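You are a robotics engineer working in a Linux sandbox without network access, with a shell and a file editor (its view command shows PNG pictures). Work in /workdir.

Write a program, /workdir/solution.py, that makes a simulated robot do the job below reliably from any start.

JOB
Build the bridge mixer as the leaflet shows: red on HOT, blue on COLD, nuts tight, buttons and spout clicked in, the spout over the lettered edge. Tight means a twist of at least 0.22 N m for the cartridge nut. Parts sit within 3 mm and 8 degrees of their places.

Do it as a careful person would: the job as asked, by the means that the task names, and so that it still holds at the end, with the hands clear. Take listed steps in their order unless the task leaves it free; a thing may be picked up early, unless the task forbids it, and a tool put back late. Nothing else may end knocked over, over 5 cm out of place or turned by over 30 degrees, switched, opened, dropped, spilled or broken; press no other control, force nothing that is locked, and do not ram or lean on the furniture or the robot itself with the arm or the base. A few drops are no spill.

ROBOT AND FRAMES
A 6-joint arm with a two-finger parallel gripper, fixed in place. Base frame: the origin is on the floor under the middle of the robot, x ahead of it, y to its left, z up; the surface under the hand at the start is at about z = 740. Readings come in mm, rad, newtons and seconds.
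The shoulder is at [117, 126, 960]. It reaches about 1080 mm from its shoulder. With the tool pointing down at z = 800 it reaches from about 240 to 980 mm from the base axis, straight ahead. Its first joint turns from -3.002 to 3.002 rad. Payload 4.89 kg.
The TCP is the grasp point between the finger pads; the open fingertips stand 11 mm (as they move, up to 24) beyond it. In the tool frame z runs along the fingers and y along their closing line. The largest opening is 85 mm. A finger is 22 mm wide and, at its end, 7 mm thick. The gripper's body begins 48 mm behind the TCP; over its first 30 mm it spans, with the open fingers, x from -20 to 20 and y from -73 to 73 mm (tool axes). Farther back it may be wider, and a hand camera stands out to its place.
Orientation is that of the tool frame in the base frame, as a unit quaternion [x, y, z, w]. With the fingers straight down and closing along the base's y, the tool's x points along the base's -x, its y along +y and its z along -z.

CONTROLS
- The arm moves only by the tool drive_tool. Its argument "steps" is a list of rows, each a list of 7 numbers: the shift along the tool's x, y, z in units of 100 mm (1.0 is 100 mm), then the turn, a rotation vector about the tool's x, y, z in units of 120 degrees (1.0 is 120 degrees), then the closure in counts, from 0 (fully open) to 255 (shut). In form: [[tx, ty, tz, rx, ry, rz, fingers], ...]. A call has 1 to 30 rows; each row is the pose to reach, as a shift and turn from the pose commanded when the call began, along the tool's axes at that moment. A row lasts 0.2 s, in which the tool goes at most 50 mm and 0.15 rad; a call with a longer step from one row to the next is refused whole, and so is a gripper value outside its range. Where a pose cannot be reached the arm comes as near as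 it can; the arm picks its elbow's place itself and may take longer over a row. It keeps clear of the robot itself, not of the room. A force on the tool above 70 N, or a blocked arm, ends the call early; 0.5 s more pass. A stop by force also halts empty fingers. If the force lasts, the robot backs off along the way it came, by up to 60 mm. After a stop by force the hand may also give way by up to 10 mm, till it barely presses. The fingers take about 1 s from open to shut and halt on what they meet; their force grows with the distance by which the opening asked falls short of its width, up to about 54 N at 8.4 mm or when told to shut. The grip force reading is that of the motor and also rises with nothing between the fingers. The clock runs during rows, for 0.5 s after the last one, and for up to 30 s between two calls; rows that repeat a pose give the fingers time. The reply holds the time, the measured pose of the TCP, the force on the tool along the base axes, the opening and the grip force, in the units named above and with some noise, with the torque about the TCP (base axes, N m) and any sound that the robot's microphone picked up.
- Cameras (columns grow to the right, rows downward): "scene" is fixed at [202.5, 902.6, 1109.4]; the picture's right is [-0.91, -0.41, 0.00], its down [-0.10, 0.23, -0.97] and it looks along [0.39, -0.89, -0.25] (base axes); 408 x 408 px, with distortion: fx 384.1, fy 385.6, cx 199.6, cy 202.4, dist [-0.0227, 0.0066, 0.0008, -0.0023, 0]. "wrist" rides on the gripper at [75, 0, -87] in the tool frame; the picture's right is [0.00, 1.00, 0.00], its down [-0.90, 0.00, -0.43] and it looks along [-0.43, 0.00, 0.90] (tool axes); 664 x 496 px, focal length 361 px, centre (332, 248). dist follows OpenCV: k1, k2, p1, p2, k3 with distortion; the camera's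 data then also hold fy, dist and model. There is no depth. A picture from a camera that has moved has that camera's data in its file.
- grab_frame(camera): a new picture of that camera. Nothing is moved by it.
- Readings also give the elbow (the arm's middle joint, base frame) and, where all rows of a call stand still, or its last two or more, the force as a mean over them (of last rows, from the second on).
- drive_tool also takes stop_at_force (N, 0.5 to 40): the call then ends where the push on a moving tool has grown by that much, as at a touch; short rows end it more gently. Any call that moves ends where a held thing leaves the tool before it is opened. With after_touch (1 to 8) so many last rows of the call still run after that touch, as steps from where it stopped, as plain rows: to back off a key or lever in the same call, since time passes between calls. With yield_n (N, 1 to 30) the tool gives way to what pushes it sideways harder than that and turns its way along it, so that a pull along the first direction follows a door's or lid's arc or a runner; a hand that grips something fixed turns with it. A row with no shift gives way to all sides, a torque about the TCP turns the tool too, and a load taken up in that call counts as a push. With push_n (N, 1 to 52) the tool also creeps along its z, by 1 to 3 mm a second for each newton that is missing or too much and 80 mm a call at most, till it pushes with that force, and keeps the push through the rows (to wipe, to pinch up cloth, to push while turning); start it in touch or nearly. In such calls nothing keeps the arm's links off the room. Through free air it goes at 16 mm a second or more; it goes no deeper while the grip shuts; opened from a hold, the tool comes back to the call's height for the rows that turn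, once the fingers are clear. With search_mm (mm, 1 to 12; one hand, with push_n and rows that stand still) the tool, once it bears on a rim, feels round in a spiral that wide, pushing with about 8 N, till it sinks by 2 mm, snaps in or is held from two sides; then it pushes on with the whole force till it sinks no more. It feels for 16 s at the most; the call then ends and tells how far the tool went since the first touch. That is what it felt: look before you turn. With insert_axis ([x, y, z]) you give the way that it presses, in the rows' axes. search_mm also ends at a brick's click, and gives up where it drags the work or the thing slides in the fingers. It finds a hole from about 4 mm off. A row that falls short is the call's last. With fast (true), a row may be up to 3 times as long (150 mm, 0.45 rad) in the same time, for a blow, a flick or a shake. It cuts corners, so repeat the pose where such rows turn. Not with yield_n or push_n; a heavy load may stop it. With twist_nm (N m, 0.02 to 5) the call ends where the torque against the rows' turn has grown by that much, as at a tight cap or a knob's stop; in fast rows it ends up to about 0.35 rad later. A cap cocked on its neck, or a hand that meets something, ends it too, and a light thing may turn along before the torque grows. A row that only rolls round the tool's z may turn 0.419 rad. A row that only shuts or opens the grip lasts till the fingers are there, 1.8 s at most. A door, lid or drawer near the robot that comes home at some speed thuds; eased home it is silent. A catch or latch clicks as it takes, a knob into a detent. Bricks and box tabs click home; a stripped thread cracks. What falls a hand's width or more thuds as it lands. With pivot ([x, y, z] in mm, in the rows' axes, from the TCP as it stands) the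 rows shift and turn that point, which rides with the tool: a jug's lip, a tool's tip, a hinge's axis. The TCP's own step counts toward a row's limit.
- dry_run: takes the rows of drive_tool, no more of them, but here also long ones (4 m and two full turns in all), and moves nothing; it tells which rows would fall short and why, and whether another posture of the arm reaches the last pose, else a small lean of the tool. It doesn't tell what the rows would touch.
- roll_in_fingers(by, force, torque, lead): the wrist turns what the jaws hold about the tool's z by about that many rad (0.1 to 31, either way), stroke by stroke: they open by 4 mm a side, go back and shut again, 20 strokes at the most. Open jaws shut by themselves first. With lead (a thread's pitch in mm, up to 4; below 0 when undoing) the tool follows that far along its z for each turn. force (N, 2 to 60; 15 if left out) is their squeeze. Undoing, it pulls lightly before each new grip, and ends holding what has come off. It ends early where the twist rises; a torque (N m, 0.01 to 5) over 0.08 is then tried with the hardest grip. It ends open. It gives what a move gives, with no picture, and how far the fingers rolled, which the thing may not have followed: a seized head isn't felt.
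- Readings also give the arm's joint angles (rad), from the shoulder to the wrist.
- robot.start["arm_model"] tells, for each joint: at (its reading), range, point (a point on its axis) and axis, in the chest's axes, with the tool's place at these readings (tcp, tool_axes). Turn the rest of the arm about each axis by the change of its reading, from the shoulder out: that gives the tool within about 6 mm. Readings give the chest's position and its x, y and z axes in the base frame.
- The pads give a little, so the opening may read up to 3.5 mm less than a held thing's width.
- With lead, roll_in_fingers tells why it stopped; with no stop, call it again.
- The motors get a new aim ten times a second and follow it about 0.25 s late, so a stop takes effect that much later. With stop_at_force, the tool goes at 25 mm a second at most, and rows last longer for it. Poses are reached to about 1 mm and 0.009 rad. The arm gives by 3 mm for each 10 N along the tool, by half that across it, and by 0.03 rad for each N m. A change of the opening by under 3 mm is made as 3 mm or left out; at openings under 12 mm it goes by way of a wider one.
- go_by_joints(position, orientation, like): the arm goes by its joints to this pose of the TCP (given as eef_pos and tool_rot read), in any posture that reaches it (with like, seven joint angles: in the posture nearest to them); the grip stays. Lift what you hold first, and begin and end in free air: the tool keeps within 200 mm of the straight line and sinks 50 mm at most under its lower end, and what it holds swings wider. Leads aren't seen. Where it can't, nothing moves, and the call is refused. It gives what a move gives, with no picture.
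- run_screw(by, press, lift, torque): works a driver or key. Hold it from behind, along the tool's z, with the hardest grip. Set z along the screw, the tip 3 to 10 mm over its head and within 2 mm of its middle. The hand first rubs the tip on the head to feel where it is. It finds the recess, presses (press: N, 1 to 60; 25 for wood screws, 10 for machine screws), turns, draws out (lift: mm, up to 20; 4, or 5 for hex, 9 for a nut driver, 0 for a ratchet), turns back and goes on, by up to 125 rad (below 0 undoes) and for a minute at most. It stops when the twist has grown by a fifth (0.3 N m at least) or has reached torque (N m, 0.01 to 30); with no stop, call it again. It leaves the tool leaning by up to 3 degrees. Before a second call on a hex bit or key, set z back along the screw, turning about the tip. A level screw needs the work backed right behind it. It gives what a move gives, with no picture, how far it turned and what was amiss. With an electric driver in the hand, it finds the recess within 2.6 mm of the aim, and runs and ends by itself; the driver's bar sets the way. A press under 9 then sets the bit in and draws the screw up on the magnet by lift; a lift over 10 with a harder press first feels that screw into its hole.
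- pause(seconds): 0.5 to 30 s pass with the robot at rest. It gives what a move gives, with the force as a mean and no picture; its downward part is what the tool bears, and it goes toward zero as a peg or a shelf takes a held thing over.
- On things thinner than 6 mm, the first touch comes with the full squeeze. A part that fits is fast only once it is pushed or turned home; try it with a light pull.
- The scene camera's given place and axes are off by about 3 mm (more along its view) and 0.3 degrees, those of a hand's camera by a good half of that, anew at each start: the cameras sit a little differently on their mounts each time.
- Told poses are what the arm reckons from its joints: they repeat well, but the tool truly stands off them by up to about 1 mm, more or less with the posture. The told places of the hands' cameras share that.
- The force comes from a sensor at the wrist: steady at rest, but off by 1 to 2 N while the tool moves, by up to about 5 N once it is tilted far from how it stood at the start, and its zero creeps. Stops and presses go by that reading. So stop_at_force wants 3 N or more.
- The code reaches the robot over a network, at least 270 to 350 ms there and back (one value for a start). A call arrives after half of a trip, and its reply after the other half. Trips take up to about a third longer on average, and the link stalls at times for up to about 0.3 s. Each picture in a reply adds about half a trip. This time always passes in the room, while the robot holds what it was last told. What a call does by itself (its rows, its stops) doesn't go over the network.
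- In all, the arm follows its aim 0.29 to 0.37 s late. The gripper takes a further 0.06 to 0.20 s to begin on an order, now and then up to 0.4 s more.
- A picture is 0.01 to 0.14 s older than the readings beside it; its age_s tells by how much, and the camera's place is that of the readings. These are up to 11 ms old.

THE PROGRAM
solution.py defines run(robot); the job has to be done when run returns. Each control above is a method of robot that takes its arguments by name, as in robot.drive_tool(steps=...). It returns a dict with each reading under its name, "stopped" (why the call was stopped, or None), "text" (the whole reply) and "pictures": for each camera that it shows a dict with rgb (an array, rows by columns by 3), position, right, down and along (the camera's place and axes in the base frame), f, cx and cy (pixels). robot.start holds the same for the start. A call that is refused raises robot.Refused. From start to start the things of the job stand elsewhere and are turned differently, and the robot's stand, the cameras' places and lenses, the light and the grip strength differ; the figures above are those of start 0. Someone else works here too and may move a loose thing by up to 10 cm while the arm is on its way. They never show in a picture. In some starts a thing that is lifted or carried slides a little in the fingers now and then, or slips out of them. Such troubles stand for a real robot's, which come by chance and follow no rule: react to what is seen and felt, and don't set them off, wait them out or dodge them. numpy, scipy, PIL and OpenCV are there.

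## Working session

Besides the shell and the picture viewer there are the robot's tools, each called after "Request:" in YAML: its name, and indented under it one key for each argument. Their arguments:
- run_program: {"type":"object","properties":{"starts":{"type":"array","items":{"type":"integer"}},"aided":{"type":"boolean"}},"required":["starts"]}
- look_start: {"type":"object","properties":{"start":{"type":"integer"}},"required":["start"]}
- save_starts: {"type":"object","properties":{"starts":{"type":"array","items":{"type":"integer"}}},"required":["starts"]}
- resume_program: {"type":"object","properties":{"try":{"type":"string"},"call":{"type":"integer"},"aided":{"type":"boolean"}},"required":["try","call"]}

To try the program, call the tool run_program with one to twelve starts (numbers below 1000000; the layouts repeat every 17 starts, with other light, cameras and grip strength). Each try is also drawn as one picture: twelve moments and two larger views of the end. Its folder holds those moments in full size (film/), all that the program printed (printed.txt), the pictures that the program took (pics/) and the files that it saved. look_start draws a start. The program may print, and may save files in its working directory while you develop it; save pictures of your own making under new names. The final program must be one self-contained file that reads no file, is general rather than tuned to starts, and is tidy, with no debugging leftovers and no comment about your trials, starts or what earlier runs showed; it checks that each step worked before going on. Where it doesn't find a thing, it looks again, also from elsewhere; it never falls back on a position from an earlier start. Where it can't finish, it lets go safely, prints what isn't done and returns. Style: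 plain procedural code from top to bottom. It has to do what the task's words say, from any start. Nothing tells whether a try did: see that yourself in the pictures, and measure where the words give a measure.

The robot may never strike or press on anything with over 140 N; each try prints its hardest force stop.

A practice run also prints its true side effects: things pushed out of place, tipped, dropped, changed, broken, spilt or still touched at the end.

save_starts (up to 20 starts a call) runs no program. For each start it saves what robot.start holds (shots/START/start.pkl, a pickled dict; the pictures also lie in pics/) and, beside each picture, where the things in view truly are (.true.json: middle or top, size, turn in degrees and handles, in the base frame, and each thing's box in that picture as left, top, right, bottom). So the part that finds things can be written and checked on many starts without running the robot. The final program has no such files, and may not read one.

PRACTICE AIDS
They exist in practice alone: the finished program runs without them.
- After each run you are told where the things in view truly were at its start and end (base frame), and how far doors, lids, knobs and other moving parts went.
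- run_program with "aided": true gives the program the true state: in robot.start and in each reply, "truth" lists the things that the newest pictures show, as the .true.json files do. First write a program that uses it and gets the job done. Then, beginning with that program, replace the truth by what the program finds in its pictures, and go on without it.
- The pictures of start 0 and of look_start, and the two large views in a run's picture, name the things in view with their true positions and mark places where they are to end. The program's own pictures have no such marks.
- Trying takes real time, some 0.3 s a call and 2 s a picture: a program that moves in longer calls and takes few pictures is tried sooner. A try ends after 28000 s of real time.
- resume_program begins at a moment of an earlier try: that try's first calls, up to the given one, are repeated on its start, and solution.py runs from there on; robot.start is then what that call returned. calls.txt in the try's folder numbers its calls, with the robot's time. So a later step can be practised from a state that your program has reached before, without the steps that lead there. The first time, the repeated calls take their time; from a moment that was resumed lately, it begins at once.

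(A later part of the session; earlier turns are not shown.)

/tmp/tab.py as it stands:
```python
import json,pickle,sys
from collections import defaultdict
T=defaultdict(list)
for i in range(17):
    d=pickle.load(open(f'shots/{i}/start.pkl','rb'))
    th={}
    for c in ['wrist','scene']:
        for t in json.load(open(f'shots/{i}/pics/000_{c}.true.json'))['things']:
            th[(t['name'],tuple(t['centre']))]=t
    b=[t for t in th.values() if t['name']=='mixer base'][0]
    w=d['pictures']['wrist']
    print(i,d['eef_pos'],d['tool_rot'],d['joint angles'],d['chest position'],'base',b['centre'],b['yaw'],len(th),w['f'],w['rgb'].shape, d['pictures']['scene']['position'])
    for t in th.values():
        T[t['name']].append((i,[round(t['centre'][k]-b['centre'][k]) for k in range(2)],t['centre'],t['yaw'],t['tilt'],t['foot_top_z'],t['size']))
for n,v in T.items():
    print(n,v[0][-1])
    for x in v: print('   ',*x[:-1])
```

```bash
cd /workdir; sed -i "s/b=\[t for t in th.values() if t\['name'\]=='mixer base'\]\[0\]/b=[t for t in th.values() if t['name'] in('mixer base',)]; b=b[0] if b else dict(centre=[0,0,0],yaw=0)/" /tmp/tab.py; python3 /tmp/tab.py
```

```text
0 [555.2, -75.9, 1107.6] [0.0, 1.0, 0.0, 0.0] [-0.422, -0.017, 0.0, 1.679, 1.662, 1.571, -0.422] [-0.1, -0.0, 960.1] base [610.0, -15.0, 789.0] -90.0 16 361.1 (496, 664, 3) [ 202.5  902.6 1109.4]
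1 [607.1, 96.2, 1080.8] [-0.001, 1.0, 0.0, 0.0] [-0.07, 0.122, 0.0, 1.6, 1.723, 1.571, -0.072] [0.1, -0.1, 960.0] base [660.0, 35.0, 789.0] -90.0 16 361.1 (496, 664, 3) [ 104.7  832.9 1126.6]
2 [457.5, -161.7, 1026.9] [-0.001, 1.0, -0.001, 0.001] [-0.705, -0.164, 0.0, 2.019, 1.859, 1.571, -0.707] [-0.0, -0.1, 960.1] base [660.0, 135.0, 789.0] -90.0 15 361.1 (496, 664, 3) [-123.5 1177.9 1301. ]
3 [490.9, -237.8, 1072.5] [0.0, 1.0, 0.0, -0.001] [-0.78, -0.026, 0.0, 1.777, 1.749, 1.573, -0.78] [-0.1, 0.0, 960.0] base [0, 0, 0] 0 14 361.1 (496, 664, 3) [ 286.2  936.6 1171. ]
4 [527.0, 357.3, 1103.0] [0.0, 1.0, 0.0, 0.0] [0.424, 0.194, 0.0, 1.459, 1.653, 1.571, 0.422] [-0.1, 0.2, 959.9] base [0, 0, 0] 0 14 361.1 (496, 664, 3) [ -22.1  628.9 1316.2]
5 [537.7, 169.0, 1056.4] [0.0, 1.0, 0.0, -0.001] [0.072, 0.016, 0.0, 1.778, 1.792, 1.571, 0.073] [0.0, -0.2, 959.9] base [760.0, 85.0, 789.0] -90.0 16 361.1 (496, 664, 3) [ -98.5 1087.  1257.2]
6 [448.6, 310.3, 1011.0] [-0.002, 1.0, 0.001, 0.0] [0.4, 0.023, 0.0, 1.892, 1.915, 1.569, 0.398] [-0.3, -0.0, 960.0] base [660.0, 35.0, 789.0] -90.0 14 361.1 (496, 664, 3) [  20.3 1109.9 1217.4]
7 [419.2, -226.4, 1065.0] [0.0, 1.0, -0.002, 0.001] [-0.883, -0.197, 0.0, 1.948, 1.752, 1.571, -0.883] [0.1, -0.0, 960.0] base [0, 0, 0] 0 14 361.1 (496, 664, 3) [ 246.1  918.9 1096.7]
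8 [416.4, -335.3, 1079.6] [-0.001, 1.0, 0.0, 0.0] [-1.033, -0.038, 0.0, 1.77, 1.733, 1.571, -1.033] [0.0, 0.0, 959.9] base [0, 0, 0] 0 13 361.1 (496, 664, 3) [ -34.9 1078.1 1407.3]
9 [526.6, 192.2, 1100.1] [-0.001, 1.0, 0.0, 0.0] [0.122, -0.009, 0.0, 1.688, 1.681, 1.571, 0.12] [-0.0, 0.0, 960.2] base [760.0, 35.0, 789.0] -90.0 15 361.1 (496, 664, 3) [  60.3  684.8 1066.4]
10 [330.5, 439.8, 1107.1] [0.0, 1.0, 0.0, 0.0] [0.757, 0.019, 0.0, 1.642, 1.662, 1.571, 0.757] [0.0, -0.2, 960.2] base [0, 0, 0] 0 14 361.1 (496, 664, 3) [ 213.   908.5 1248.3]
11 [549.1, 112.6, 1014.0] [-0.001, 1.0, 0.0, 0.001] [-0.044, 0.031, 0.0, 1.874, 1.908, 1.571, -0.045] [0.0, -0.1, 960.1] base [810.0, -15.0, 789.0] -90.0 15 361.1 (496, 664, 3) [ 436.1 1133.3 1410.9]
12 [480.2, -173.3, 1040.9] [0.0, 1.0, 0.0, 0.0] [-0.689, -0.105, 0.0, 1.934, 1.827, 1.571, -0.691] [-0.1, -0.2, 960.0] base [0, 0, 0] 0 14 361.1 (496, 664, 3) [-108.4 1101.8 1338.5]
13 [556.0, -69.8, 1087.5] [-0.001, 1.0, 0.0, 0.0] [-0.412, -0.012, 0.0, 1.724, 1.712, 1.571, -0.412] [0.0, -0.1, 959.8] base [710.0, 35.0, 789.0] -90.0 16 361.1 (496, 664, 3) [ -25.6  679.5 1192.1]
14 [454.5, -139.8, 1043.8] [-0.001, 1.0, 0.0, 0.0] [-0.667, -0.202, 0.0, 2.005, 1.805, 1.571, -0.667] [0.0, -0.1, 960.0] base [660.0, 35.0, 789.0] -90.0 16 361.1 (496, 664, 3) [  76.2 1309.4 1123.8]
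15 [449.7, 403.0, 1088.0] [0.0, 1.0, 0.0, 0.0] [0.56, 0.131, 0.0, 1.571, 1.702, 1.571, 0.56] [-0.0, -0.0, 960.0] base [0, 0, 0] 0 13 361.1 (496, 664, 3) [ 168.7  890.4 1204. ]
16 [438.9, -366.4, 1029.0] [0.0, 1.0, 0.0, 0.0] [-1.026, 0.08, 0.0, 1.782, 1.862, 1.571, -1.025] [-0.0, 0.0, 960.2] base [0, 0, 0] 0 14 361.1 (496, 664, 3) [  14.  1073.4 1243.3]
red cartridge [25.0, 25.0, 70.0]
    0 [-168, -353] [442.0, -368.0, 753.0] -77.0 84 [735.0, 771.0]
    1 [-42, -352] [618.0, -317.0, 775.0] 173.0 0 [740.0, 810.0]
    2 [-104, -215] [556.0, -80.0, 787.0] 150.0 0 [752.0, 822.0]
    3 [633, -262] [633.0, -262.0, 775.0] 55.0 0 [740.0, 810.0]
    4 [627, -178] [627.0, -178.0, 787.0] -100.0 0 [752.0, 822.0]
    5 [-165, -327] [595.0, -242.0, 753.0] -88.0 84 [732.0, 774.0]
    6 [-41, -305] [619.0, -270.0, 787.0] 23.0 0 [752.0, 822.0]
    7 [603, -209] [603.0, -209.0, 775.0] 143.0 0 [740.0, 810.0]
    8 [626, -83] [626.0, -83.0, 787.0] -84.0 0 [752.0, 822.0]
    9 [-90, -331] [670.0, -296.0, 787.0] 151.0 0 [752.0, 822.0]
    10 [644, -101] [644.0, -101.0, 787.0] 9.0 0 [752.0, 822.0]
    11 [-122, -341] [688.0, -356.0, 775.0] -54.0 0 [740.0, 810.0]
    12 [667, -86] [667.0, -86.0, 787.0] 45.0 0 [752.0, 822.0]
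    13 [-159, -286] [551.0, -251.0, 775.0] 94.0 0 [740.0, 810.0]
    14 [-142, -137] [518.0, -102.0, 775.0] 162.0 0 [740.0, 810.0]
    15 [623, -192] [623.0, -192.0, 787.0] 129.0 0 [752.0, 822.0]
    16 [656, -90] [656.0, -90.0, 787.0] 144.0 0 [752.0, 822.0]
tap shroud [42.0, 42.0, 34.0]
    0 [-41, 382] [569.0, 367.0, 757.0] 4.0 0 [740.0, 774.0]
    0 [128, -124] [738.0, -139.0, 769.0] 14.0 0 [752.0, 786.0]
    1 [-24, 380] [636.0, 415.0, 757.0] -126.0 0 [740.0, 774.0]
    1 [189, -49] [849.0, -14.0, 769.0] -111.0 0 [752.0, 786.0]
    2 [-89, 363] [571.0, 498.0, 763.0] -21.0 18 [738.0, 787.0]
    2 [170, -63] [830.0, 72.0, 769.0] -13.0 0 [752.0, 786.0]
    3 [715, 472] [715.0, 472.0, 757.0] -93.0 0 [740.0, 774.0]
    3 [932, -66] [932.0, -66.0, 769.0] -86.0 0 [752.0, 786.0]
    4 [581, 252] [581.0, 252.0, 769.0] -80.0 0 [752.0, 786.0]
    4 [758, -221] [758.0, -221.0, 769.0] -167.0 0 [752.0, 786.0]
    5 [-88, 265] [672.0, 350.0, 769.0] -166.0 0 [752.0, 786.0]
    5 [25, -171] [785.0, -86.0, 769.0] 84.0 0 [752.0, 786.0]
    6 [-116, 352] [544.0, 387.0, 763.0] -16.0 18 [737.0, 788.0]
    6 [113, -188] [773.0, -153.0, 769.0] -16.0 0 [752.0, 786.0]
    7 [720, 440] [720.0, 440.0, 764.0] 159.0 23 [737.0, 791.0]
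    7 [940, -9] [940.0, -9.0, 769.0] -32.0 0 [752.0, 786.0]
    8 [589, 409] [589.0, 409.0, 764.0] -83.0 26 [737.0, 791.0]
    8 [815, 70] [815.0, 70.0, 769.0] 97.0 0 [752.0, 786.0]
    9 [-67, 329] [693.0, 364.0, 769.0] 84.0 0 [752.0, 786.0]
    9 [172, 91] [932.0, 126.0, 769.0] 62.0 0 [752.0, 786.0]
    10 [574, 362] [574.0, 362.0, 769.0] -57.0 0 [752.0, 786.0]
    10 [769, -33] [769.0, -33.0, 769.0] 177.0 0 [752.0, 786.0]
    11 [-135, 338] [675.0, 323.0, 762.0] -144.0 17 [737.0, 787.0]
    11 [175, -127] [985.0, -142.0, 769.0] 51.0 0 [752.0, 786.0]
    12 [632, 455] [632.0, 455.0, 763.0] -49.0 21 [737.0, 790.0]
    12 [935, 53] [935.0, 53.0, 769.0] 45.0 0 [752.0, 786.0]
    13 [-73, 353] [637.0, 388.0, 764.0] -170.0 26 [738.0, 791.0]
    13 [153, -117] [863.0, -82.0, 769.0] -19.0 0 [752.0, 786.0]
    14 [-60, 380] [600.0, 415.0, 757.0] -11.0 0 [740.0, 774.0]
    14 [117, 64] [777.0, 99.0, 769.0] 158.0 0 [752.0, 786.0]
    15 [606, 378] [606.0, 378.0, 769.0] -169.0 0 [752.0, 786.0]
    15 [851, -27] [851.0, -27.0, 769.0] -90.0 0 [752.0, 786.0]
    16 [687, 368] [687.0, 368.0, 769.0] 6.0 0 [752.0, 786.0]
    16 [873, -106] [873.0, -106.0, 769.0] -17.0 0 [752.0, 786.0]
cross handle [58.0, 58.0, 18.0]
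    0 [17, 265] [627.0, 250.0, 761.0] 105.0 0 [752.0, 770.0]
    0 [21, -307] [631.0, -322.0, 761.0] 50.0 0 [752.0, 770.0]
    1 [80, 350] [740.0, 385.0, 757.0] -164.0 29 [731.0, 783.0]
    1 [139, -354] [799.0, -319.0, 752.0] 35.0 19 [730.0, 774.0]
    2 [45, 373] [705.0, 508.0, 749.0] -125.0 0 [740.0, 758.0]
    2 [171, -259] [831.0, -124.0, 761.0] 154.0 0 [752.0, 770.0]
    3 [780, 331] [780.0, 331.0, 761.0] -69.0 0 [752.0, 770.0]
    3 [965, -192] [965.0, -192.0, 761.0] -128.0 0 [752.0, 770.0]
    4 [684, 357] [684.0, 357.0, 749.0] 3.0 0 [740.0, 758.0]
    4 [800, -369] [800.0, -369.0, 752.0] 36.0 19 [730.0, 775.0]
    5 [15, 363] [775.0, 448.0, 749.0] 135.0 0 [740.0, 758.0]
    5 [136, -350] [896.0, -265.0, 757.0] -111.0 28 [731.0, 782.0]
    6 [25, 312] [685.0, 347.0, 761.0] 24.0 0 [752.0, 770.0]
    6 [38, -316] [698.0, -281.0, 761.0] 174.0 0 [752.0, 770.0]
    7 [794, 351] [794.0, 351.0, 761.0] 160.0 0 [752.0, 770.0]
    7 [803, -224] [803.0, -224.0, 761.0] -106.0 0 [752.0, 770.0]
    8 [723, 397] [723.0, 397.0, 761.0] -160.0 0 [752.0, 770.0]
    8 [780, -208] [780.0, -208.0, 761.0] 176.0 0 [752.0, 770.0]
    9 [11, 330] [771.0, 365.0, 761.0] -74.0 0 [752.0, 770.0]
    9 [25, -290] [785.0, -255.0, 761.0] -60.0 0 [752.0, 770.0]
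    10 [724, 345] [724.0, 345.0, 761.0] -109.0 0 [752.0, 770.0]
    10 [813, -198] [813.0, -198.0, 761.0] 177.0 0 [752.0, 770.0]
    11 [99, 275] [909.0, 260.0, 761.0] 163.0 0 [752.0, 770.0]
    11 [28, -354] [838.0, -369.0, 753.0] 103.0 16 [736.0, 769.0]
    12 [787, 466] [787.0, 466.0, 761.0] -23.0 0 [752.0, 770.0]
    12 [942, -211] [942.0, -211.0, 758.0] 170.0 32 [733.0, 784.0]
    13 [91, 316] [801.0, 351.0, 761.0] 13.0 0 [752.0, 770.0]
    13 [28, -268] [738.0, -233.0, 761.0] 180.0 0 [752.0, 770.0]
    14 [46, 287] [706.0, 322.0, 761.0] 179.0 0 [752.0, 770.0]
    14 [219, -319] [879.0, -284.0, 757.0] 167.0 29 [733.0, 782.0]
    15 [783, 362] [783.0, 362.0, 761.0] 76.0 0 [752.0, 770.0]
    15 [883, -225] [883.0, -225.0, 761.0] -55.0 0 [752.0, 770.0]
    16 [770, 390] [770.0, 390.0, 753.0] 96.0 17 [733.0, 772.0]
    16 [843, -321] [843.0, -321.0, 752.0] 23.0 19 [731.0, 774.0]
blue cartridge [25.0, 25.0, 70.0]
    0 [86, 22] [696.0, 7.0, 787.0] -145.0 0 [752.0, 822.0]
    1 [89, 124] [749.0, 159.0, 787.0] 155.0 0 [752.0, 822.0]
    2 [84, -15] [744.0, 120.0, 787.0] 103.0 0 [752.0, 822.0]
    3 [953, 69] [953.0, 69.0, 787.0] -118.0 0 [752.0, 822.0]
    4 [781, -19] [781.0, -19.0, 787.0] 129.0 0 [752.0, 822.0]
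    5 [182, 157] [942.0, 242.0, 787.0] -40.0 0 [752.0, 822.0]
    6 [88, 19] [748.0, 54.0, 787.0] 159.0 0 [752.0, 822.0]
    7 [863, 131] [863.0, 131.0, 787.0] -48.0 0 [752.0, 822.0]
    8 [879, 199] [879.0, 199.0, 787.0] 60.0 0 [752.0, 822.0]
    9 [125, -51] [885.0, -16.0, 787.0] -127.0 0 [752.0, 822.0]
    10 [772, 206] [772.0, 206.0, 787.0] -140.0 0 [752.0, 822.0]
    11 [104, 139] [914.0, 124.0, 787.0] -55.0 0 [752.0, 822.0]
    12 [885, 122] [885.0, 122.0, 787.0] 174.0 0 [752.0, 822.0]
    13 [184, 95] [894.0, 130.0, 787.0] 79.0 0 [752.0, 822.0]
    14 [182, 151] [842.0, 186.0, 787.0] 23.0 0 [752.0, 822.0]
    15 [816, 200] [816.0, 200.0, 787.0] -23.0 0 [752.0, 822.0]
    16 [856, 223] [856.0, 223.0, 787.0] 12.0 0 [752.0, 822.0]
flow limiter [18.0, 18.0, 17.0]
    0 [197, -303] [807.0, -318.0, 760.0] 23.0 0 [752.0, 769.0]
    1 [0, -254] [660.0, -219.0, 760.0] 110.0 0 [752.0, 769.0]
    2 [112, -331] [772.0, -196.0, 760.0] -91.0 0 [752.0, 769.0]
    3 [888, -231] [888.0, -231.0, 760.0] 31.0 0 [752.0, 769.0]
    4 [708, -281] [708.0, -281.0, 760.0] -166.0 0 [752.0, 769.0]
    5 [86, -268] [846.0, -183.0, 760.0] -18.0 0 [752.0, 769.0]
    7 [814, -148] [814.0, -148.0, 760.0] -172.0 0 [752.0, 769.0]
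    8 [908, -198] [908.0, -198.0, 760.0] -174.0 0 [752.0, 769.0]
    9 [148, -276] [908.0, -241.0, 760.0] -176.0 0 [752.0, 769.0]
    10 [888, -160] [888.0, -160.0, 748.0] -91.0 90 [737.0, 760.0]
    12 [844, -120] [844.0, -120.0, 760.0] -172.0 0 [752.0, 769.0]
    13 [81, -259] [791.0, -224.0, 760.0] 82.0 0 [752.0, 769.0]
    14 [236, -229] [896.0, -194.0, 748.0] 98.0 90 [737.0, 760.0]
    15 [722, -148] [722.0, -148.0, 760.0] -4.0 0 [752.0, 769.0]
    16 [961, -295] [961.0, -295.0, 760.0] 12.0 0 [752.0, 769.0]
spout ring [36.0, 36.0, 16.0]
    0 [173, 250] [783.0, 235.0, 760.0] -14.0 0 [752.0, 768.0]
    1 [192, 359] [852.0, 394.0, 748.0] -168.0 0 [740.0, 756.0]
    2 [102, 249] [762.0, 384.0, 760.0] -107.0 0 [752.0, 768.0]
    3 [889, 344] [889.0, 344.0, 760.0] -65.0 0 [752.0, 768.0]
    4 [747, 334] [747.0, 334.0, 756.0] 73.0 31 [738.0, 774.0]
    5 [96, 306] [856.0, 391.0, 760.0] 87.0 0 [752.0, 768.0]
    6 [120, 228] [780.0, 263.0, 760.0] 171.0 0 [752.0, 768.0]
    7 [911, 332] [911.0, 332.0, 760.0] 1.0 0 [752.0, 768.0]
    8 [835, 387] [835.0, 387.0, 760.0] -99.0 0 [752.0, 768.0]
    9 [88, 371] [848.0, 406.0, 748.0] 111.0 0 [740.0, 756.0]
    10 [787, 433] [787.0, 433.0, 756.0] -28.0 33 [736.0, 777.0]
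    11 [144, 349] [954.0, 334.0, 756.0] 95.0 31 [739.0, 773.0]
    12 [843, 365] [843.0, 365.0, 760.0] 38.0 0 [752.0, 768.0]
    13 [113, 239] [823.0, 274.0, 760.0] -59.0 0 [752.0, 768.0]
    14 [170, 352] [830.0, 387.0, 755.0] 51.0 26 [737.0, 774.0]
    15 [787, 444] [787.0, 444.0, 748.0] 159.0 0 [740.0, 756.0]
    16 [880, 404] [880.0, 404.0, 748.0] 130.0 0 [740.0, 756.0]
lift rod [14.0, 14.0, 83.0]
    0 [175, -200] [785.0, -215.0, 793.0] -90.0 0 [752.0, 835.0]
    1 [175, -200] [835.0, -165.0, 793.0] -90.0 0 [752.0, 835.0]
    2 [175, -200] [835.0, -65.0, 793.0] -90.0 0 [752.0, 835.0]
    3 [935, -115] [935.0, -115.0, 793.0] -90.0 0 [752.0, 835.0]
    4 [835, -215] [835.0, -215.0, 793.0] -90.0 0 [752.0, 835.0]
    5 [175, -200] [935.0, -115.0, 793.0] -90.0 0 [752.0, 835.0]
    6 [175, -200] [835.0, -165.0, 793.0] -90.0 0 [752.0, 835.0]
    7 [935, -115] [935.0, -115.0, 793.0] -90.0 0 [752.0, 835.0]
    8 [885, -115] [885.0, -115.0, 793.0] -90.0 0 [752.0, 835.0]
    9 [175, -200] [935.0, -165.0, 793.0] -90.0 0 [752.0, 835.0]
    10 [835, -115] [835.0, -115.0, 793.0] -90.0 0 [752.0, 835.0]
    11 [175, -200] [985.0, -215.0, 793.0] -90.0 0 [752.0, 835.0]
    12 [935, -65] [935.0, -65.0, 793.0] -90.0 0 [752.0, 835.0]
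    13 [175, -200] [885.0, -165.0, 793.0] -90.0 0 [752.0, 835.0]
    14 [175, -200] [835.0, -165.0, 793.0] -90.0 0 [752.0, 835.0]
    15 [885, -115] [885.0, -115.0, 793.0] -90.0 0 [752.0, 835.0]
    16 [935, -165] [935.0, -165.0, 793.0] -90.0 0 [752.0, 835.0]
cartridge nut [34.0, 34.0, 16.0]
    0 [-136, 209] [474.0, 194.0, 748.0] 165.0 0 [740.0, 756.0]
    0 [-148, -150] [462.0, -165.0, 748.0] -135.0 0 [740.0, 756.0]
    1 [-123, 232] [537.0, 267.0, 755.0] -24.0 26 [738.0, 772.0]
    1 [-121, -244] [539.0, -209.0, 755.0] 107.0 29 [738.0, 773.0]
    2 [-101, 224] [559.0, 359.0, 760.0] 95.0 0 [752.0, 768.0]
    2 [-134, -124] [526.0, 11.0, 748.0] -63.0 0 [740.0, 756.0]
    3 [664, 313] [664.0, 313.0, 760.0] -178.0 0 [752.0, 768.0]
    3 [721, -150] [721.0, -150.0, 760.0] -73.0 0 [752.0, 768.0]
    4 [537, 150] [537.0, 150.0, 755.0] 89.0 26 [740.0, 770.0]
    4 [512, -221] [512.0, -221.0, 748.0] -67.0 0 [740.0, 756.0]
    5 [-163, 117] [597.0, 202.0, 748.0] -106.0 0 [740.0, 756.0]
    5 [-26, -353] [734.0, -268.0, 755.0] -149.0 25 [737.0, 773.0]
    6 [-130, 218] [530.0, 253.0, 757.0] -95.0 90 [732.0, 781.0]
    6 [-70, -255] [590.0, -220.0, 760.0] -81.0 0 [752.0, 768.0]
    7 [668, 245] [668.0, 245.0, 760.0] -137.0 0 [752.0, 768.0]
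    7 [675, -263] [675.0, -263.0, 757.0] -115.0 35 [737.0, 776.0]
    8 [563, 244] [563.0, 244.0, 748.0] 131.0 0 [740.0, 756.0]
    8 [589, -149] [589.0, -149.0, 755.0] -120.0 28 [737.0, 774.0]
    9 [-143, 149] [617.0, 184.0, 748.0] -101.0 0 [740.0, 756.0]
    9 [-124, -192] [636.0, -157.0, 755.0] 168.0 25 [739.0, 771.0]
    10 [504, 309] [504.0, 309.0, 748.0] -33.0 0 [740.0, 756.0]
    10 [596, -264] [596.0, -264.0, 756.0] 122.0 33 [737.0, 776.0]
    11 [-153, -76] [657.0, -91.0, 748.0] 70.0 0 [740.0, 756.0]
    11 [-151, -266] [659.0, -281.0, 748.0] -164.0 0 [740.0, 756.0]
    12 [619, 341] [619.0, 341.0, 748.0] -83.0 0 [740.0, 756.0]
    12 [729, -100] [729.0, -100.0, 760.0] -72.0 0 [752.0, 768.0]
    13 [-92, 130] [618.0, 165.0, 760.0] 69.0 0 [752.0, 768.0]
    13 [-87, -328] [623.0, -293.0, 760.0] 79.0 0 [752.0, 768.0]
    14 [-121, 185] [539.0, 220.0, 755.0] -105.0 30 [738.0, 773.0]
    14 [-147, -296] [513.0, -261.0, 748.0] 59.0 0 [740.0, 756.0]
    15 [575, 268] [575.0, 268.0, 748.0] 123.0 0 [740.0, 756.0]
    15 [615, -263] [615.0, -263.0, 757.0] 67.0 37 [737.0, 776.0]
    16 [630, 167] [630.0, 167.0, 748.0] 116.0 0 [740.0, 756.0]
    16 [676, -302] [676.0, -302.0, 760.0] -45.0 0 [752.0, 768.0]
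red button [21.0, 21.0, 13.0]
    0 [125, -30] [735.0, -45.0, 758.0] 96.0 0 [752.0, 765.0]
    1 [124, -74] [784.0, -39.0, 758.0] -92.0 0 [752.0, 765.0]
    2 [141, -156] [801.0, -21.0, 758.0] 40.0 0 [752.0, 765.0]
    3 [849, 214] [849.0, 214.0, 758.0] -170.0 0 [752.0, 765.0]
    4 [838, 105] [838.0, 105.0, 758.0] 0.0 0 [752.0, 765.0]
    5 [144, 39] [904.0, 124.0, 758.0] 136.0 0 [752.0, 765.0]
    6 [138, -34] [798.0, 1.0, 758.0] 77.0 0 [752.0, 765.0]
    7 [940, 83] [940.0, 83.0, 758.0] 83.0 0 [752.0, 765.0]
    8 [804, 175] [804.0, 175.0, 758.0] 118.0 0 [752.0, 765.0]
    9 [160, 4] [920.0, 39.0, 758.0] 100.0 0 [752.0, 765.0]
    10 [801, 30] [801.0, 30.0, 758.0] -156.0 0 [752.0, 765.0]
    11 [123, -219] [933.0, -234.0, 758.0] 77.0 0 [752.0, 765.0]
    12 [824, -54] [824.0, -54.0, 758.0] 33.0 0 [752.0, 765.0]
    13 [91, -143] [801.0, -108.0, 758.0] -162.0 0 [752.0, 765.0]
    14 [148, -140] [808.0, -105.0, 758.0] 20.0 0 [752.0, 765.0]
    16 [857, 109] [857.0, 109.0, 758.0] 28.0 0 [752.0, 765.0]
blue button [21.0, 21.0, 13.0]
    0 [178, 201] [788.0, 186.0, 758.0] 124.0 0 [752.0, 765.0]
    1 [63, 188] [723.0, 223.0, 758.0] -34.0 0 [752.0, 765.0]
    2 [166, 171] [826.0, 306.0, 758.0] 72.0 0 [752.0, 765.0]
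    3 [885, 52] [885.0, 52.0, 758.0] -152.0 0 [752.0, 765.0]
    4 [751, 148] [751.0, 148.0, 758.0] -105.0 0 [752.0, 765.0]
    5 [172, 114] [932.0, 199.0, 758.0] 6.0 0 [752.0, 765.0]
    6 [162, 140] [822.0, 175.0, 758.0] -16.0 0 [752.0, 765.0]
    7 [930, 158] [930.0, 158.0, 758.0] -132.0 0 [752.0, 765.0]
    9 [66, 212] [826.0, 247.0, 758.0] 35.0 0 [752.0, 765.0]
    10 [801, 308] [801.0, 308.0, 758.0] -5.0 0 [752.0, 765.0]
    11 [136, 56] [946.0, 41.0, 758.0] -45.0 0 [752.0, 765.0]
    12 [922, 262] [922.0, 262.0, 758.0] -178.0 0 [752.0, 765.0]
    13 [191, 28] [901.0, 63.0, 758.0] 174.0 0 [752.0, 765.0]
    14 [107, 168] [767.0, 203.0, 758.0] -143.0 0 [752.0, 765.0]
    15 [850, 309] [850.0, 309.0, 758.0] -114.0 0 [752.0, 765.0]
    16 [936, 67] [936.0, 67.0, 758.0] -152.0 0 [752.0, 765.0]
swan-neck spout [36.0, 109.0, 135.0]
    0 [176, 381] [786.0, 366.0, 757.0] 63.0 84 [725.0, 789.0]
    1 [178, 251] [838.0, 286.0, 819.0] 0.0 3 [749.0, 889.0]
    2 [169, 382] [829.0, 517.0, 757.0] 67.0 84 [724.0, 789.0]
    3 [803, 442] [803.0, 442.0, 761.0] 96.0 90 [743.0, 779.0]
    4 [829, 348] [829.0, 348.0, 760.0] 100.0 89 [739.0, 782.0]
    5 [178, 251] [938.0, 336.0, 819.0] 0.0 3 [749.0, 889.0]
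    6 [205, 321] [865.0, 356.0, 758.0] 25.0 97 [724.0, 791.0]
    7 [880, 446] [880.0, 446.0, 758.0] 91.0 97 [724.0, 791.0]
    8 [903, 440] [903.0, 440.0, 758.0] -132.0 97 [724.0, 791.0]
    9 [254, 276] [1014.0, 311.0, 759.0] 134.0 97 [723.0, 795.0]
    10 [671, 455] [671.0, 455.0, 760.0] 90.0 87 [738.0, 781.0]
    11 [240, 323] [1050.0, 308.0, 754.0] 134.0 95 [729.0, 779.0]
    12 [962, 477] [962.0, 477.0, 758.0] 59.0 97 [724.0, 791.0]
    13 [225, 344] [935.0, 379.0, 757.0] 11.0 95 [726.0, 788.0]
    14 [71, 375] [731.0, 410.0, 759.0] 90.0 87 [738.0, 781.0]
    15 [902, 444] [902.0, 444.0, 756.0] 61.0 88 [729.0, 784.0]
    16 [961, 318] [961.0, 318.0, 762.0] 72.0 90 [742.0, 781.0]
mixer base [270.0, 110.0, 74.0]
    0 [0, 0] [610.0, -15.0, 789.0] -90.0 0 [752.0, 826.0]
    1 [0, 0] [660.0, 35.0, 789.0] -90.0 0 [752.0, 826.0]
    2 [0, 0] [660.0, 135.0, 789.0] -90.0 0 [752.0, 826.0]
    5 [0, 0] [760.0, 85.0, 789.0] -90.0 0 [752.0, 826.0]
    6 [0, 0] [660.0, 35.0, 789.0] -90.0 0 [752.0, 826.0]
    9 [0, 0] [760.0, 35.0, 789.0] -90.0 0 [752.0, 826.0]
    11 [0, 0] [810.0, -15.0, 789.0] -90.0 0 [752.0, 826.0]
    13 [0, 0] [710.0, 35.0, 789.0] -90.0 0 [752.0, 826.0]
    14 [0, 0] [660.0, 35.0, 789.0] -90.0 0 [752.0, 826.0]
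mixer board [680.0, 320.0, 37.0]
    0 [50, 0] [660.0, -15.0, 758.0] -90.0 0 [740.0, 777.0]
    1 [50, 0] [710.0, 35.0, 758.0] -90.0 0 [740.0, 777.0]
    5 [50, 0] [810.0, 85.0, 758.0] -90.0 0 [740.0, 777.0]
    11 [50, 0] [860.0, -15.0, 758.0] -90.0 0 [740.0, 777.0]
    13 [50, 0] [760.0, 35.0, 758.0] -90.0 0 [740.0, 777.0]
    14 [50, 0] [710.0, 35.0, 758.0] -90.0 0 [740.0, 777.0]
```

```bash
mkdir -p /workdir/dev; cd /workdir; cat > dev/base0.py <<'E'
import numpy as np, cv2, time, pickle
from scipy.spatial.transform import Rotation as Rot
DOWN=np.diag([-1.,1.,-1.])
S={}
def Rz(a): return Rot.from_euler('z',a,degrees=True).as_matrix()
def Ry(a): return Rot.from_euler('y',a,degrees=True).as_matrix()
def Rx(a): return Rot.from_euler('x',a,degrees=True).as_matrix()
def note(r):
    S['r']=r; S['p']=np.array(r['eef_pos'],float); S['R']=Rot.from_quat(r['tool_rot']).as_matrix()
    return r
def init(robot):
    S['robot']=robot; note(robot.start); S['pc']=S['p'].copy(); S['Rc']=S['R'].copy(); S['g']=0
def rows_to(p,R,step=45,ang=0.14,g=None):
    d=S['Rc'].T@(np.array(p,float)-S['pc']); rv=Rot.from_matrix(S['Rc'].T@R).as_rotvec()
    n=int(max(1,np.ceil(np.linalg.norm(d)/step),np.ceil(np.linalg.norm(rv)/ang)))
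    return [list(d*k/n/100)+list(rv*k/n/np.radians(120))+[S['g']] for k in range(1,n+1)]
def move(p,R,step=45,**kw):
    while True:
        rows=rows_to(p,R,step); last=len(rows)<=30; rows=rows[:30]
        r=note(S['robot'].drive_tool(steps=rows,**kw))
        e=np.array(rows[-1]); S['pc']=S['pc']+S['Rc']@e[:3]*100; S['Rc']=S['Rc']@Rot.from_rotvec(e[3:6]*np.radians(120)).as_matrix()
        if r['stopped']: 
            print('stopped',r['stopped']); S['pc']=S['p'].copy(); S['Rc']=S['R'].copy(); return r
        if last: return r
def cam_pose(target,dist,R):
    along=R@np.array([-.43,0,.903]); c=np.array(target,float)-dist*along
    return c-R@np.array([75,0,-87.])
E
cat dev/base0.py > solution.py; cat >> solution.py <<'E'
def run(robot):
    init(robot)
    t0=time.time()
    r=move([700,-15,1100],DOWN); print(r['text'],list(r.keys()),list(r['pictures'].keys()) if r.get('pictures') else None,time.time()-t0)
    R=Ry(-15)@DOWN
    r=move([760,-15,1060],R); print(r['text']); r=robot.grab_frame(camera='wrist'); print(r['text'],list(r.keys()))
    for y in (90,-15,-120):
        r=move([850,y,980],R); r=robot.grab_frame(camera='wrist')
    for y in (-120,-15,90):
        r=move([830,y,900],R); r=robot.grab_frame(camera='wrist')
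    print(r['text'])
E
```

```text
(no output)
```

Request:
run_program:
  starts: [0]

```text
start 0: the program ran to its end; ended at 19 s after 15 calls; force stops 0; side effects: none; picture: runs/002_start0/film.png
truly, at the start (base frame, mm): red cartridge middle [442.0, -368.0, 753.0], turned -77.0 degrees; tap shroud middle [569.0, 367.0, 757.0], turned 4.0 degrees; cross handle middle [627.0, 250.0, 761.0], turned 105.0 degrees; blue cartridge middle [696.0, 7.0, 787.0], turned -145.0 degrees; tap shroud middle [738.0, -139.0, 769.0], turned 14.0 degrees; cross handle middle [631.0, -322.0, 761.0], turned 50.0 degrees; flow limiter middle [807.0, -318.0, 760.0], turned 23.0 degrees; spout ring middle [783.0, 235.0, 760.0], turned -14.0 degrees; lift rod middle [785.0, -215.0, 793.0], turned -90.0 degrees; cartridge nut middle [474.0, 194.0, 748.0], turned 165.0 degrees; red button middle [735.0, -45.0, 758.0], turned 96.0 degrees; cartridge nut middle [462.0, -165.0, 748.0], turned -135.0 degrees; blue button middle [788.0, 186.0, 758.0], turned 124.0 degrees; swan-neck spout middle [786.0, 366.0, 757.0], turned 63.0 degrees; mixer base middle [610.0, -15.0, 789.0], turned -90.0 degrees; mixer board middle [660.0, -15.0, 758.0], turned -90.0 degrees
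truly, at the end (base frame, mm): red cartridge middle [442.0, -368.0, 753.0], turned -77.0 degrees; tap shroud middle [569.0, 367.0, 757.0], turned 4.0 degrees; cross handle middle [627.0, 250.0, 761.0], turned 105.0 degrees; blue cartridge middle [696.0, 7.0, 787.0], turned -145.0 degrees; tap shroud middle [738.0, -139.0, 769.0], turned 14.0 degrees; cross handle middle [631.0, -322.0, 761.0], turned 50.0 degrees; flow limiter middle [807.0, -318.0, 760.0], turned 23.0 degrees; spout ring middle [783.0, 235.0, 760.0], turned -14.0 degrees; lift rod middle [785.0, -215.0, 793.0], turned -90.0 degrees; cartridge nut middle [474.0, 194.0, 748.0], turned 165.0 degrees; cartridge nut middle [462.0, -165.0, 748.0], turned -135.0 degrees; blue button middle [788.0, 186.0, 758.0], turned 124.0 degrees; swan-neck spout middle [786.0, 366.0, 757.0], turned 63.0 degrees; mixer leaflet middle [939.0, -41.0, 873.0], turned -88.0 degrees; mixer board middle [660.0, -15.0, 758.0], turned -90.0 degrees; mixer base middle [610.0, -15.0, 789.0], turned -90.0 degrees
clock: 1.6
eef_pos: [700.7, -14.8, 1100.2]
tool_rot: [0.0, 1.0, -0.001, -0.002]
contact_force: [0.2, -0.7, -0.3]
torque: [0.1, 0.01, 0.01]
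grip_width: 85.3
finger_force: 0.0
joint angles: [-0.232, 0.325, 0.0, 1.299, 1.621, 1.574, -0.234]
elbow: [193.8, -24.8, 1363.3]
joints allow a turn about the tool's z of: [3.142, -2.793]
chest position: [-0.1, 0.1, 960.1]
chest axes: [[1.0, 0.0001, 0.0], [-0.0001, 1.0, 0.0], [0.0, 0.0, 1.0]] ['stopped', 'text', 'clock', 'eef_pos', 'tool_rot', 'contact_force', 'torque', 'grip_width', 'finger_force', 'joint angles', 'elbow', "joints allow a turn about the tool's z of", 'chest position', 'chest axes', 'pictures'] None 1.0257093906402588
clock: 3.0
eef_pos: [759.9, -15.1, 1060.3]
tool_rot: [0.0, 0.991, -0.001, 0.131]
contact_force: [-0.4, -0.3, 0.4]
torque: [0.05, -0.04, 0.03]
grip_width: 85.3
finger_force: 0.1
joint angles: [-0.236, 0.349, 0.0, 1.456, 2.059, 1.513, -0.229]
elbow: [203.0, -27.1, 1358.8]
joints allow a turn about the tool's z of: [3.142, -2.793]
chest position: [-0.1, -0.0, 960.1]
chest axes: [[1.0, 0.0, 0.0], [0.0, 1.0, 0.0], [0.0, 0.0, 1.0]]
taken ['stopped', 'text', 'taken', 'pictures']
taken
```

```bash
cd /workdir; ls -R runs/002_start0; cat runs/002_start0/calls.txt | cut -c1-200; python3 -c "
import cv2,numpy as np,glob
fs=sorted(glob.glob('runs/002_start0/pics/*wrist.png')); print(fs)
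ims=[cv2.imread(f)[::-1,::-1] for f in fs[-7:]]
cv2.imwrite('/tmp/a.png',np.vstack([np.hstack(ims[1:4]),np.hstack(ims[4:7])]))
cv2.imwrite('/tmp/b.png',cv2.resize(ims[0],None,fx=2,fy=2,interpolation=cv2.INTER_CUBIC))
"
```

```text
runs/002_start0:
calls.txt
film
film.png
pics
printed.txt
solution.py

runs/002_start0/film:
00_0s.png
01_0s.png
02_6s.png
03_6s.png
04_6s.png
05_12s.png
06_12s.png
07_18s.png
08_18s.png
09_18s.png
10_19s.png
11_19s.png

runs/002_start0/pics:
000_scene.json
000_scene.png
000_wrist.json
000_wrist.png
003_wrist.json
003_wrist.png
006_wrist.json
006_wrist.png
008_wrist.json
008_wrist.png
011_wrist.json
011_wrist.png
013_wrist.json
013_wrist.png
015_wrist.json
015_wrist.png
018_wrist.json
018_wrist.png
1 1.6 s drive_tool
2 3.0 s drive_tool
3 3.4 s grab_frame
4 6.2 s drive_tool
5 6.6 s grab_frame
6 8.6 s drive_tool
7 8.9 s grab_frame
8 11.5 s drive_tool
9 11.9 s grab_frame
10 13.5 s drive_tool
11 13.8 s grab_frame
12 15.7 s drive_tool
13 16.1 s grab_frame
14 17.9 s drive_tool
15 18.2 s grab_frame
['runs/002_start0/pics/000_wrist.png', 'runs/002_start0/pics/003_wrist.png', 'runs/002_start0/pics/006_wrist.png', 'runs/002_start0/pics/008_wrist.png', 'runs/002_start0/pics/011_wrist.png', 'runs/002_start0/pics/013_wrist.png', 'runs/002_start0/pics/015_wrist.png', 'runs/002_start0/pics/018_wrist.png']
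```

View /tmp/a.png

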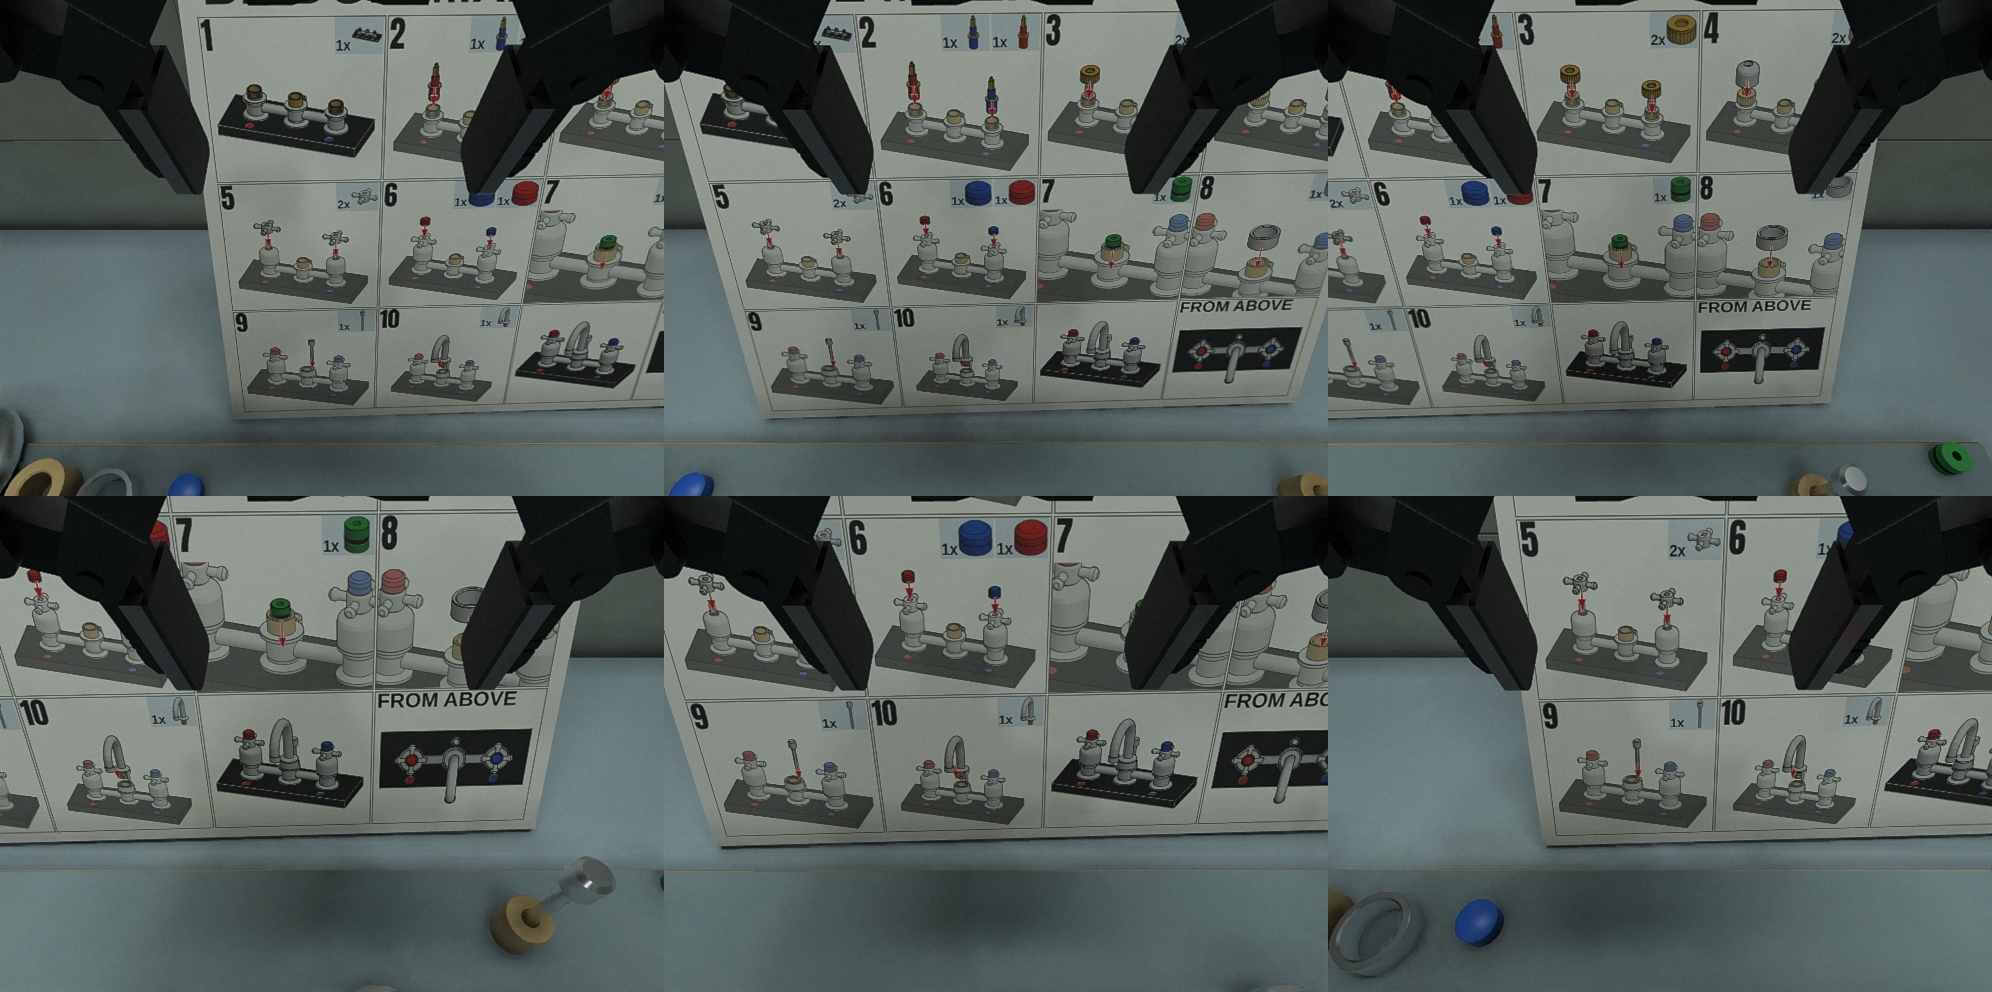

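View /workdir/runs/002_start0/film.png

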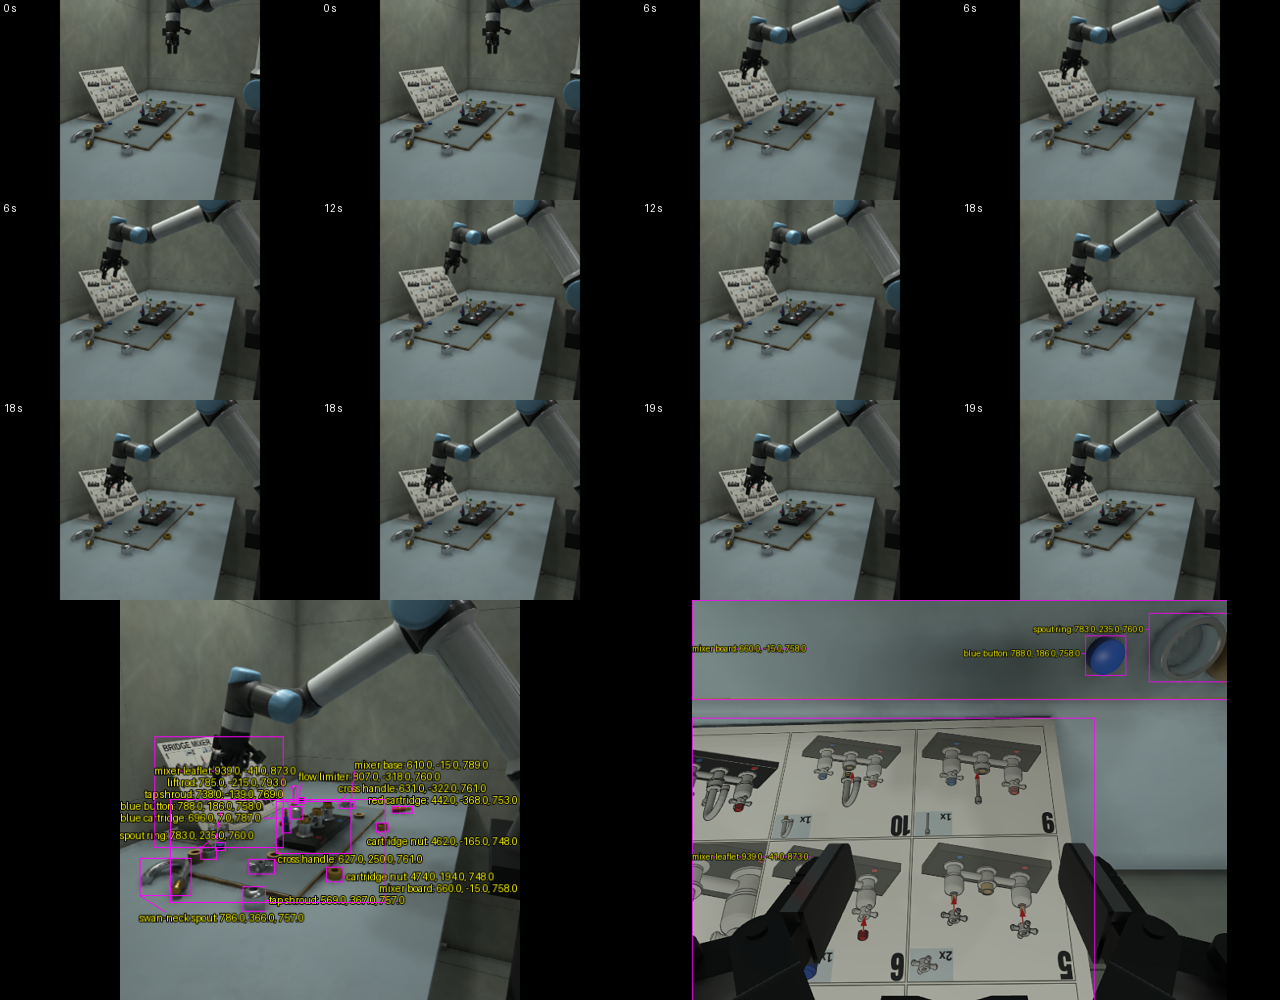

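```bash
cd /workdir; cat dev/base0.py > solution.py; cat >> solution.py <<'E'
def snap(robot,name):
    r=robot.grab_frame(camera='wrist'); w=r['pictures']['wrist']
    pickle.dump((w,S['p'],S['R']),open(name+'.pkl','wb'))
    cv2.imwrite('my_'+name+'.png',w['rgb'][::-1,::-1,::-1])
def look(robot,name,t,dist,R,up=40):
    along=R@np.array([-.43,0,.903]); down=R@np.array([-.903,0,-.43])
    d=along-down*0.2; d/=np.linalg.norm(d)
    c=np.array(t,float)-dist*d
    p=c-R@np.array([75,0,-87.])
    move([S['pc'][0],S['pc'][1],max(S['pc'][2],880)],S['Rc'])
    move([p[0],p[1],max(p[2],880)],R); r=move(p,R); print(name,p.round(),r['eef_pos'])
    snap(robot,name)
def run(robot):
    init(robot)
    for n,y in (('hot',65),('mid',-15),('cold',-95)):
        look(robot,n+'_top',[610,y,826],150,Ry(14)@DOWN)
        look(robot,n+'_obl',[610,y,826],170,Ry(-25)@DOWN)
    look(robot,'base_top',[610,-15,826],260,Ry(14)@DOWN)
    look(robot,'base_front',[610,-15,790],260,Ry(-50)@DOWN)
    look(robot,'base_back',[610,-15,800],220,Rz(170)@Ry(-10)@DOWN)
    look(robot,'base_side',[610,-15,800],240,Rz(90)@Ry(-30)@DOWN)
    for n,t in (('redc',[442,-368,753]),('nut',[462,-165,748]),('nut2',[474,194,748]),('shroud',[569,367,757]),('handle',[627,250,761]),('spout',[786,366,757]),('ring',[783,235,760]),('lim',[807,-318,760]),('handle2',[631,-322,761])):
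        look(robot,n+'_top',t,160 if n!='spout' else 200,Ry(14)@DOWN)
        look(robot,n+'_obl',t,165 if n!='spout' else 200,Ry(-20)@DOWN)
    look(robot,'bluec_top',[696,7,800],170,Ry(14)@DOWN)
    look(robot,'bluec_obl',[696,7,790],190,Rz(-90)@Ry(-30)@DOWN)
    look(robot,'rod_obl',[785,-215,800],200,Rz(-40)@Ry(-30)@DOWN)
E
```

```text
(no output)
```

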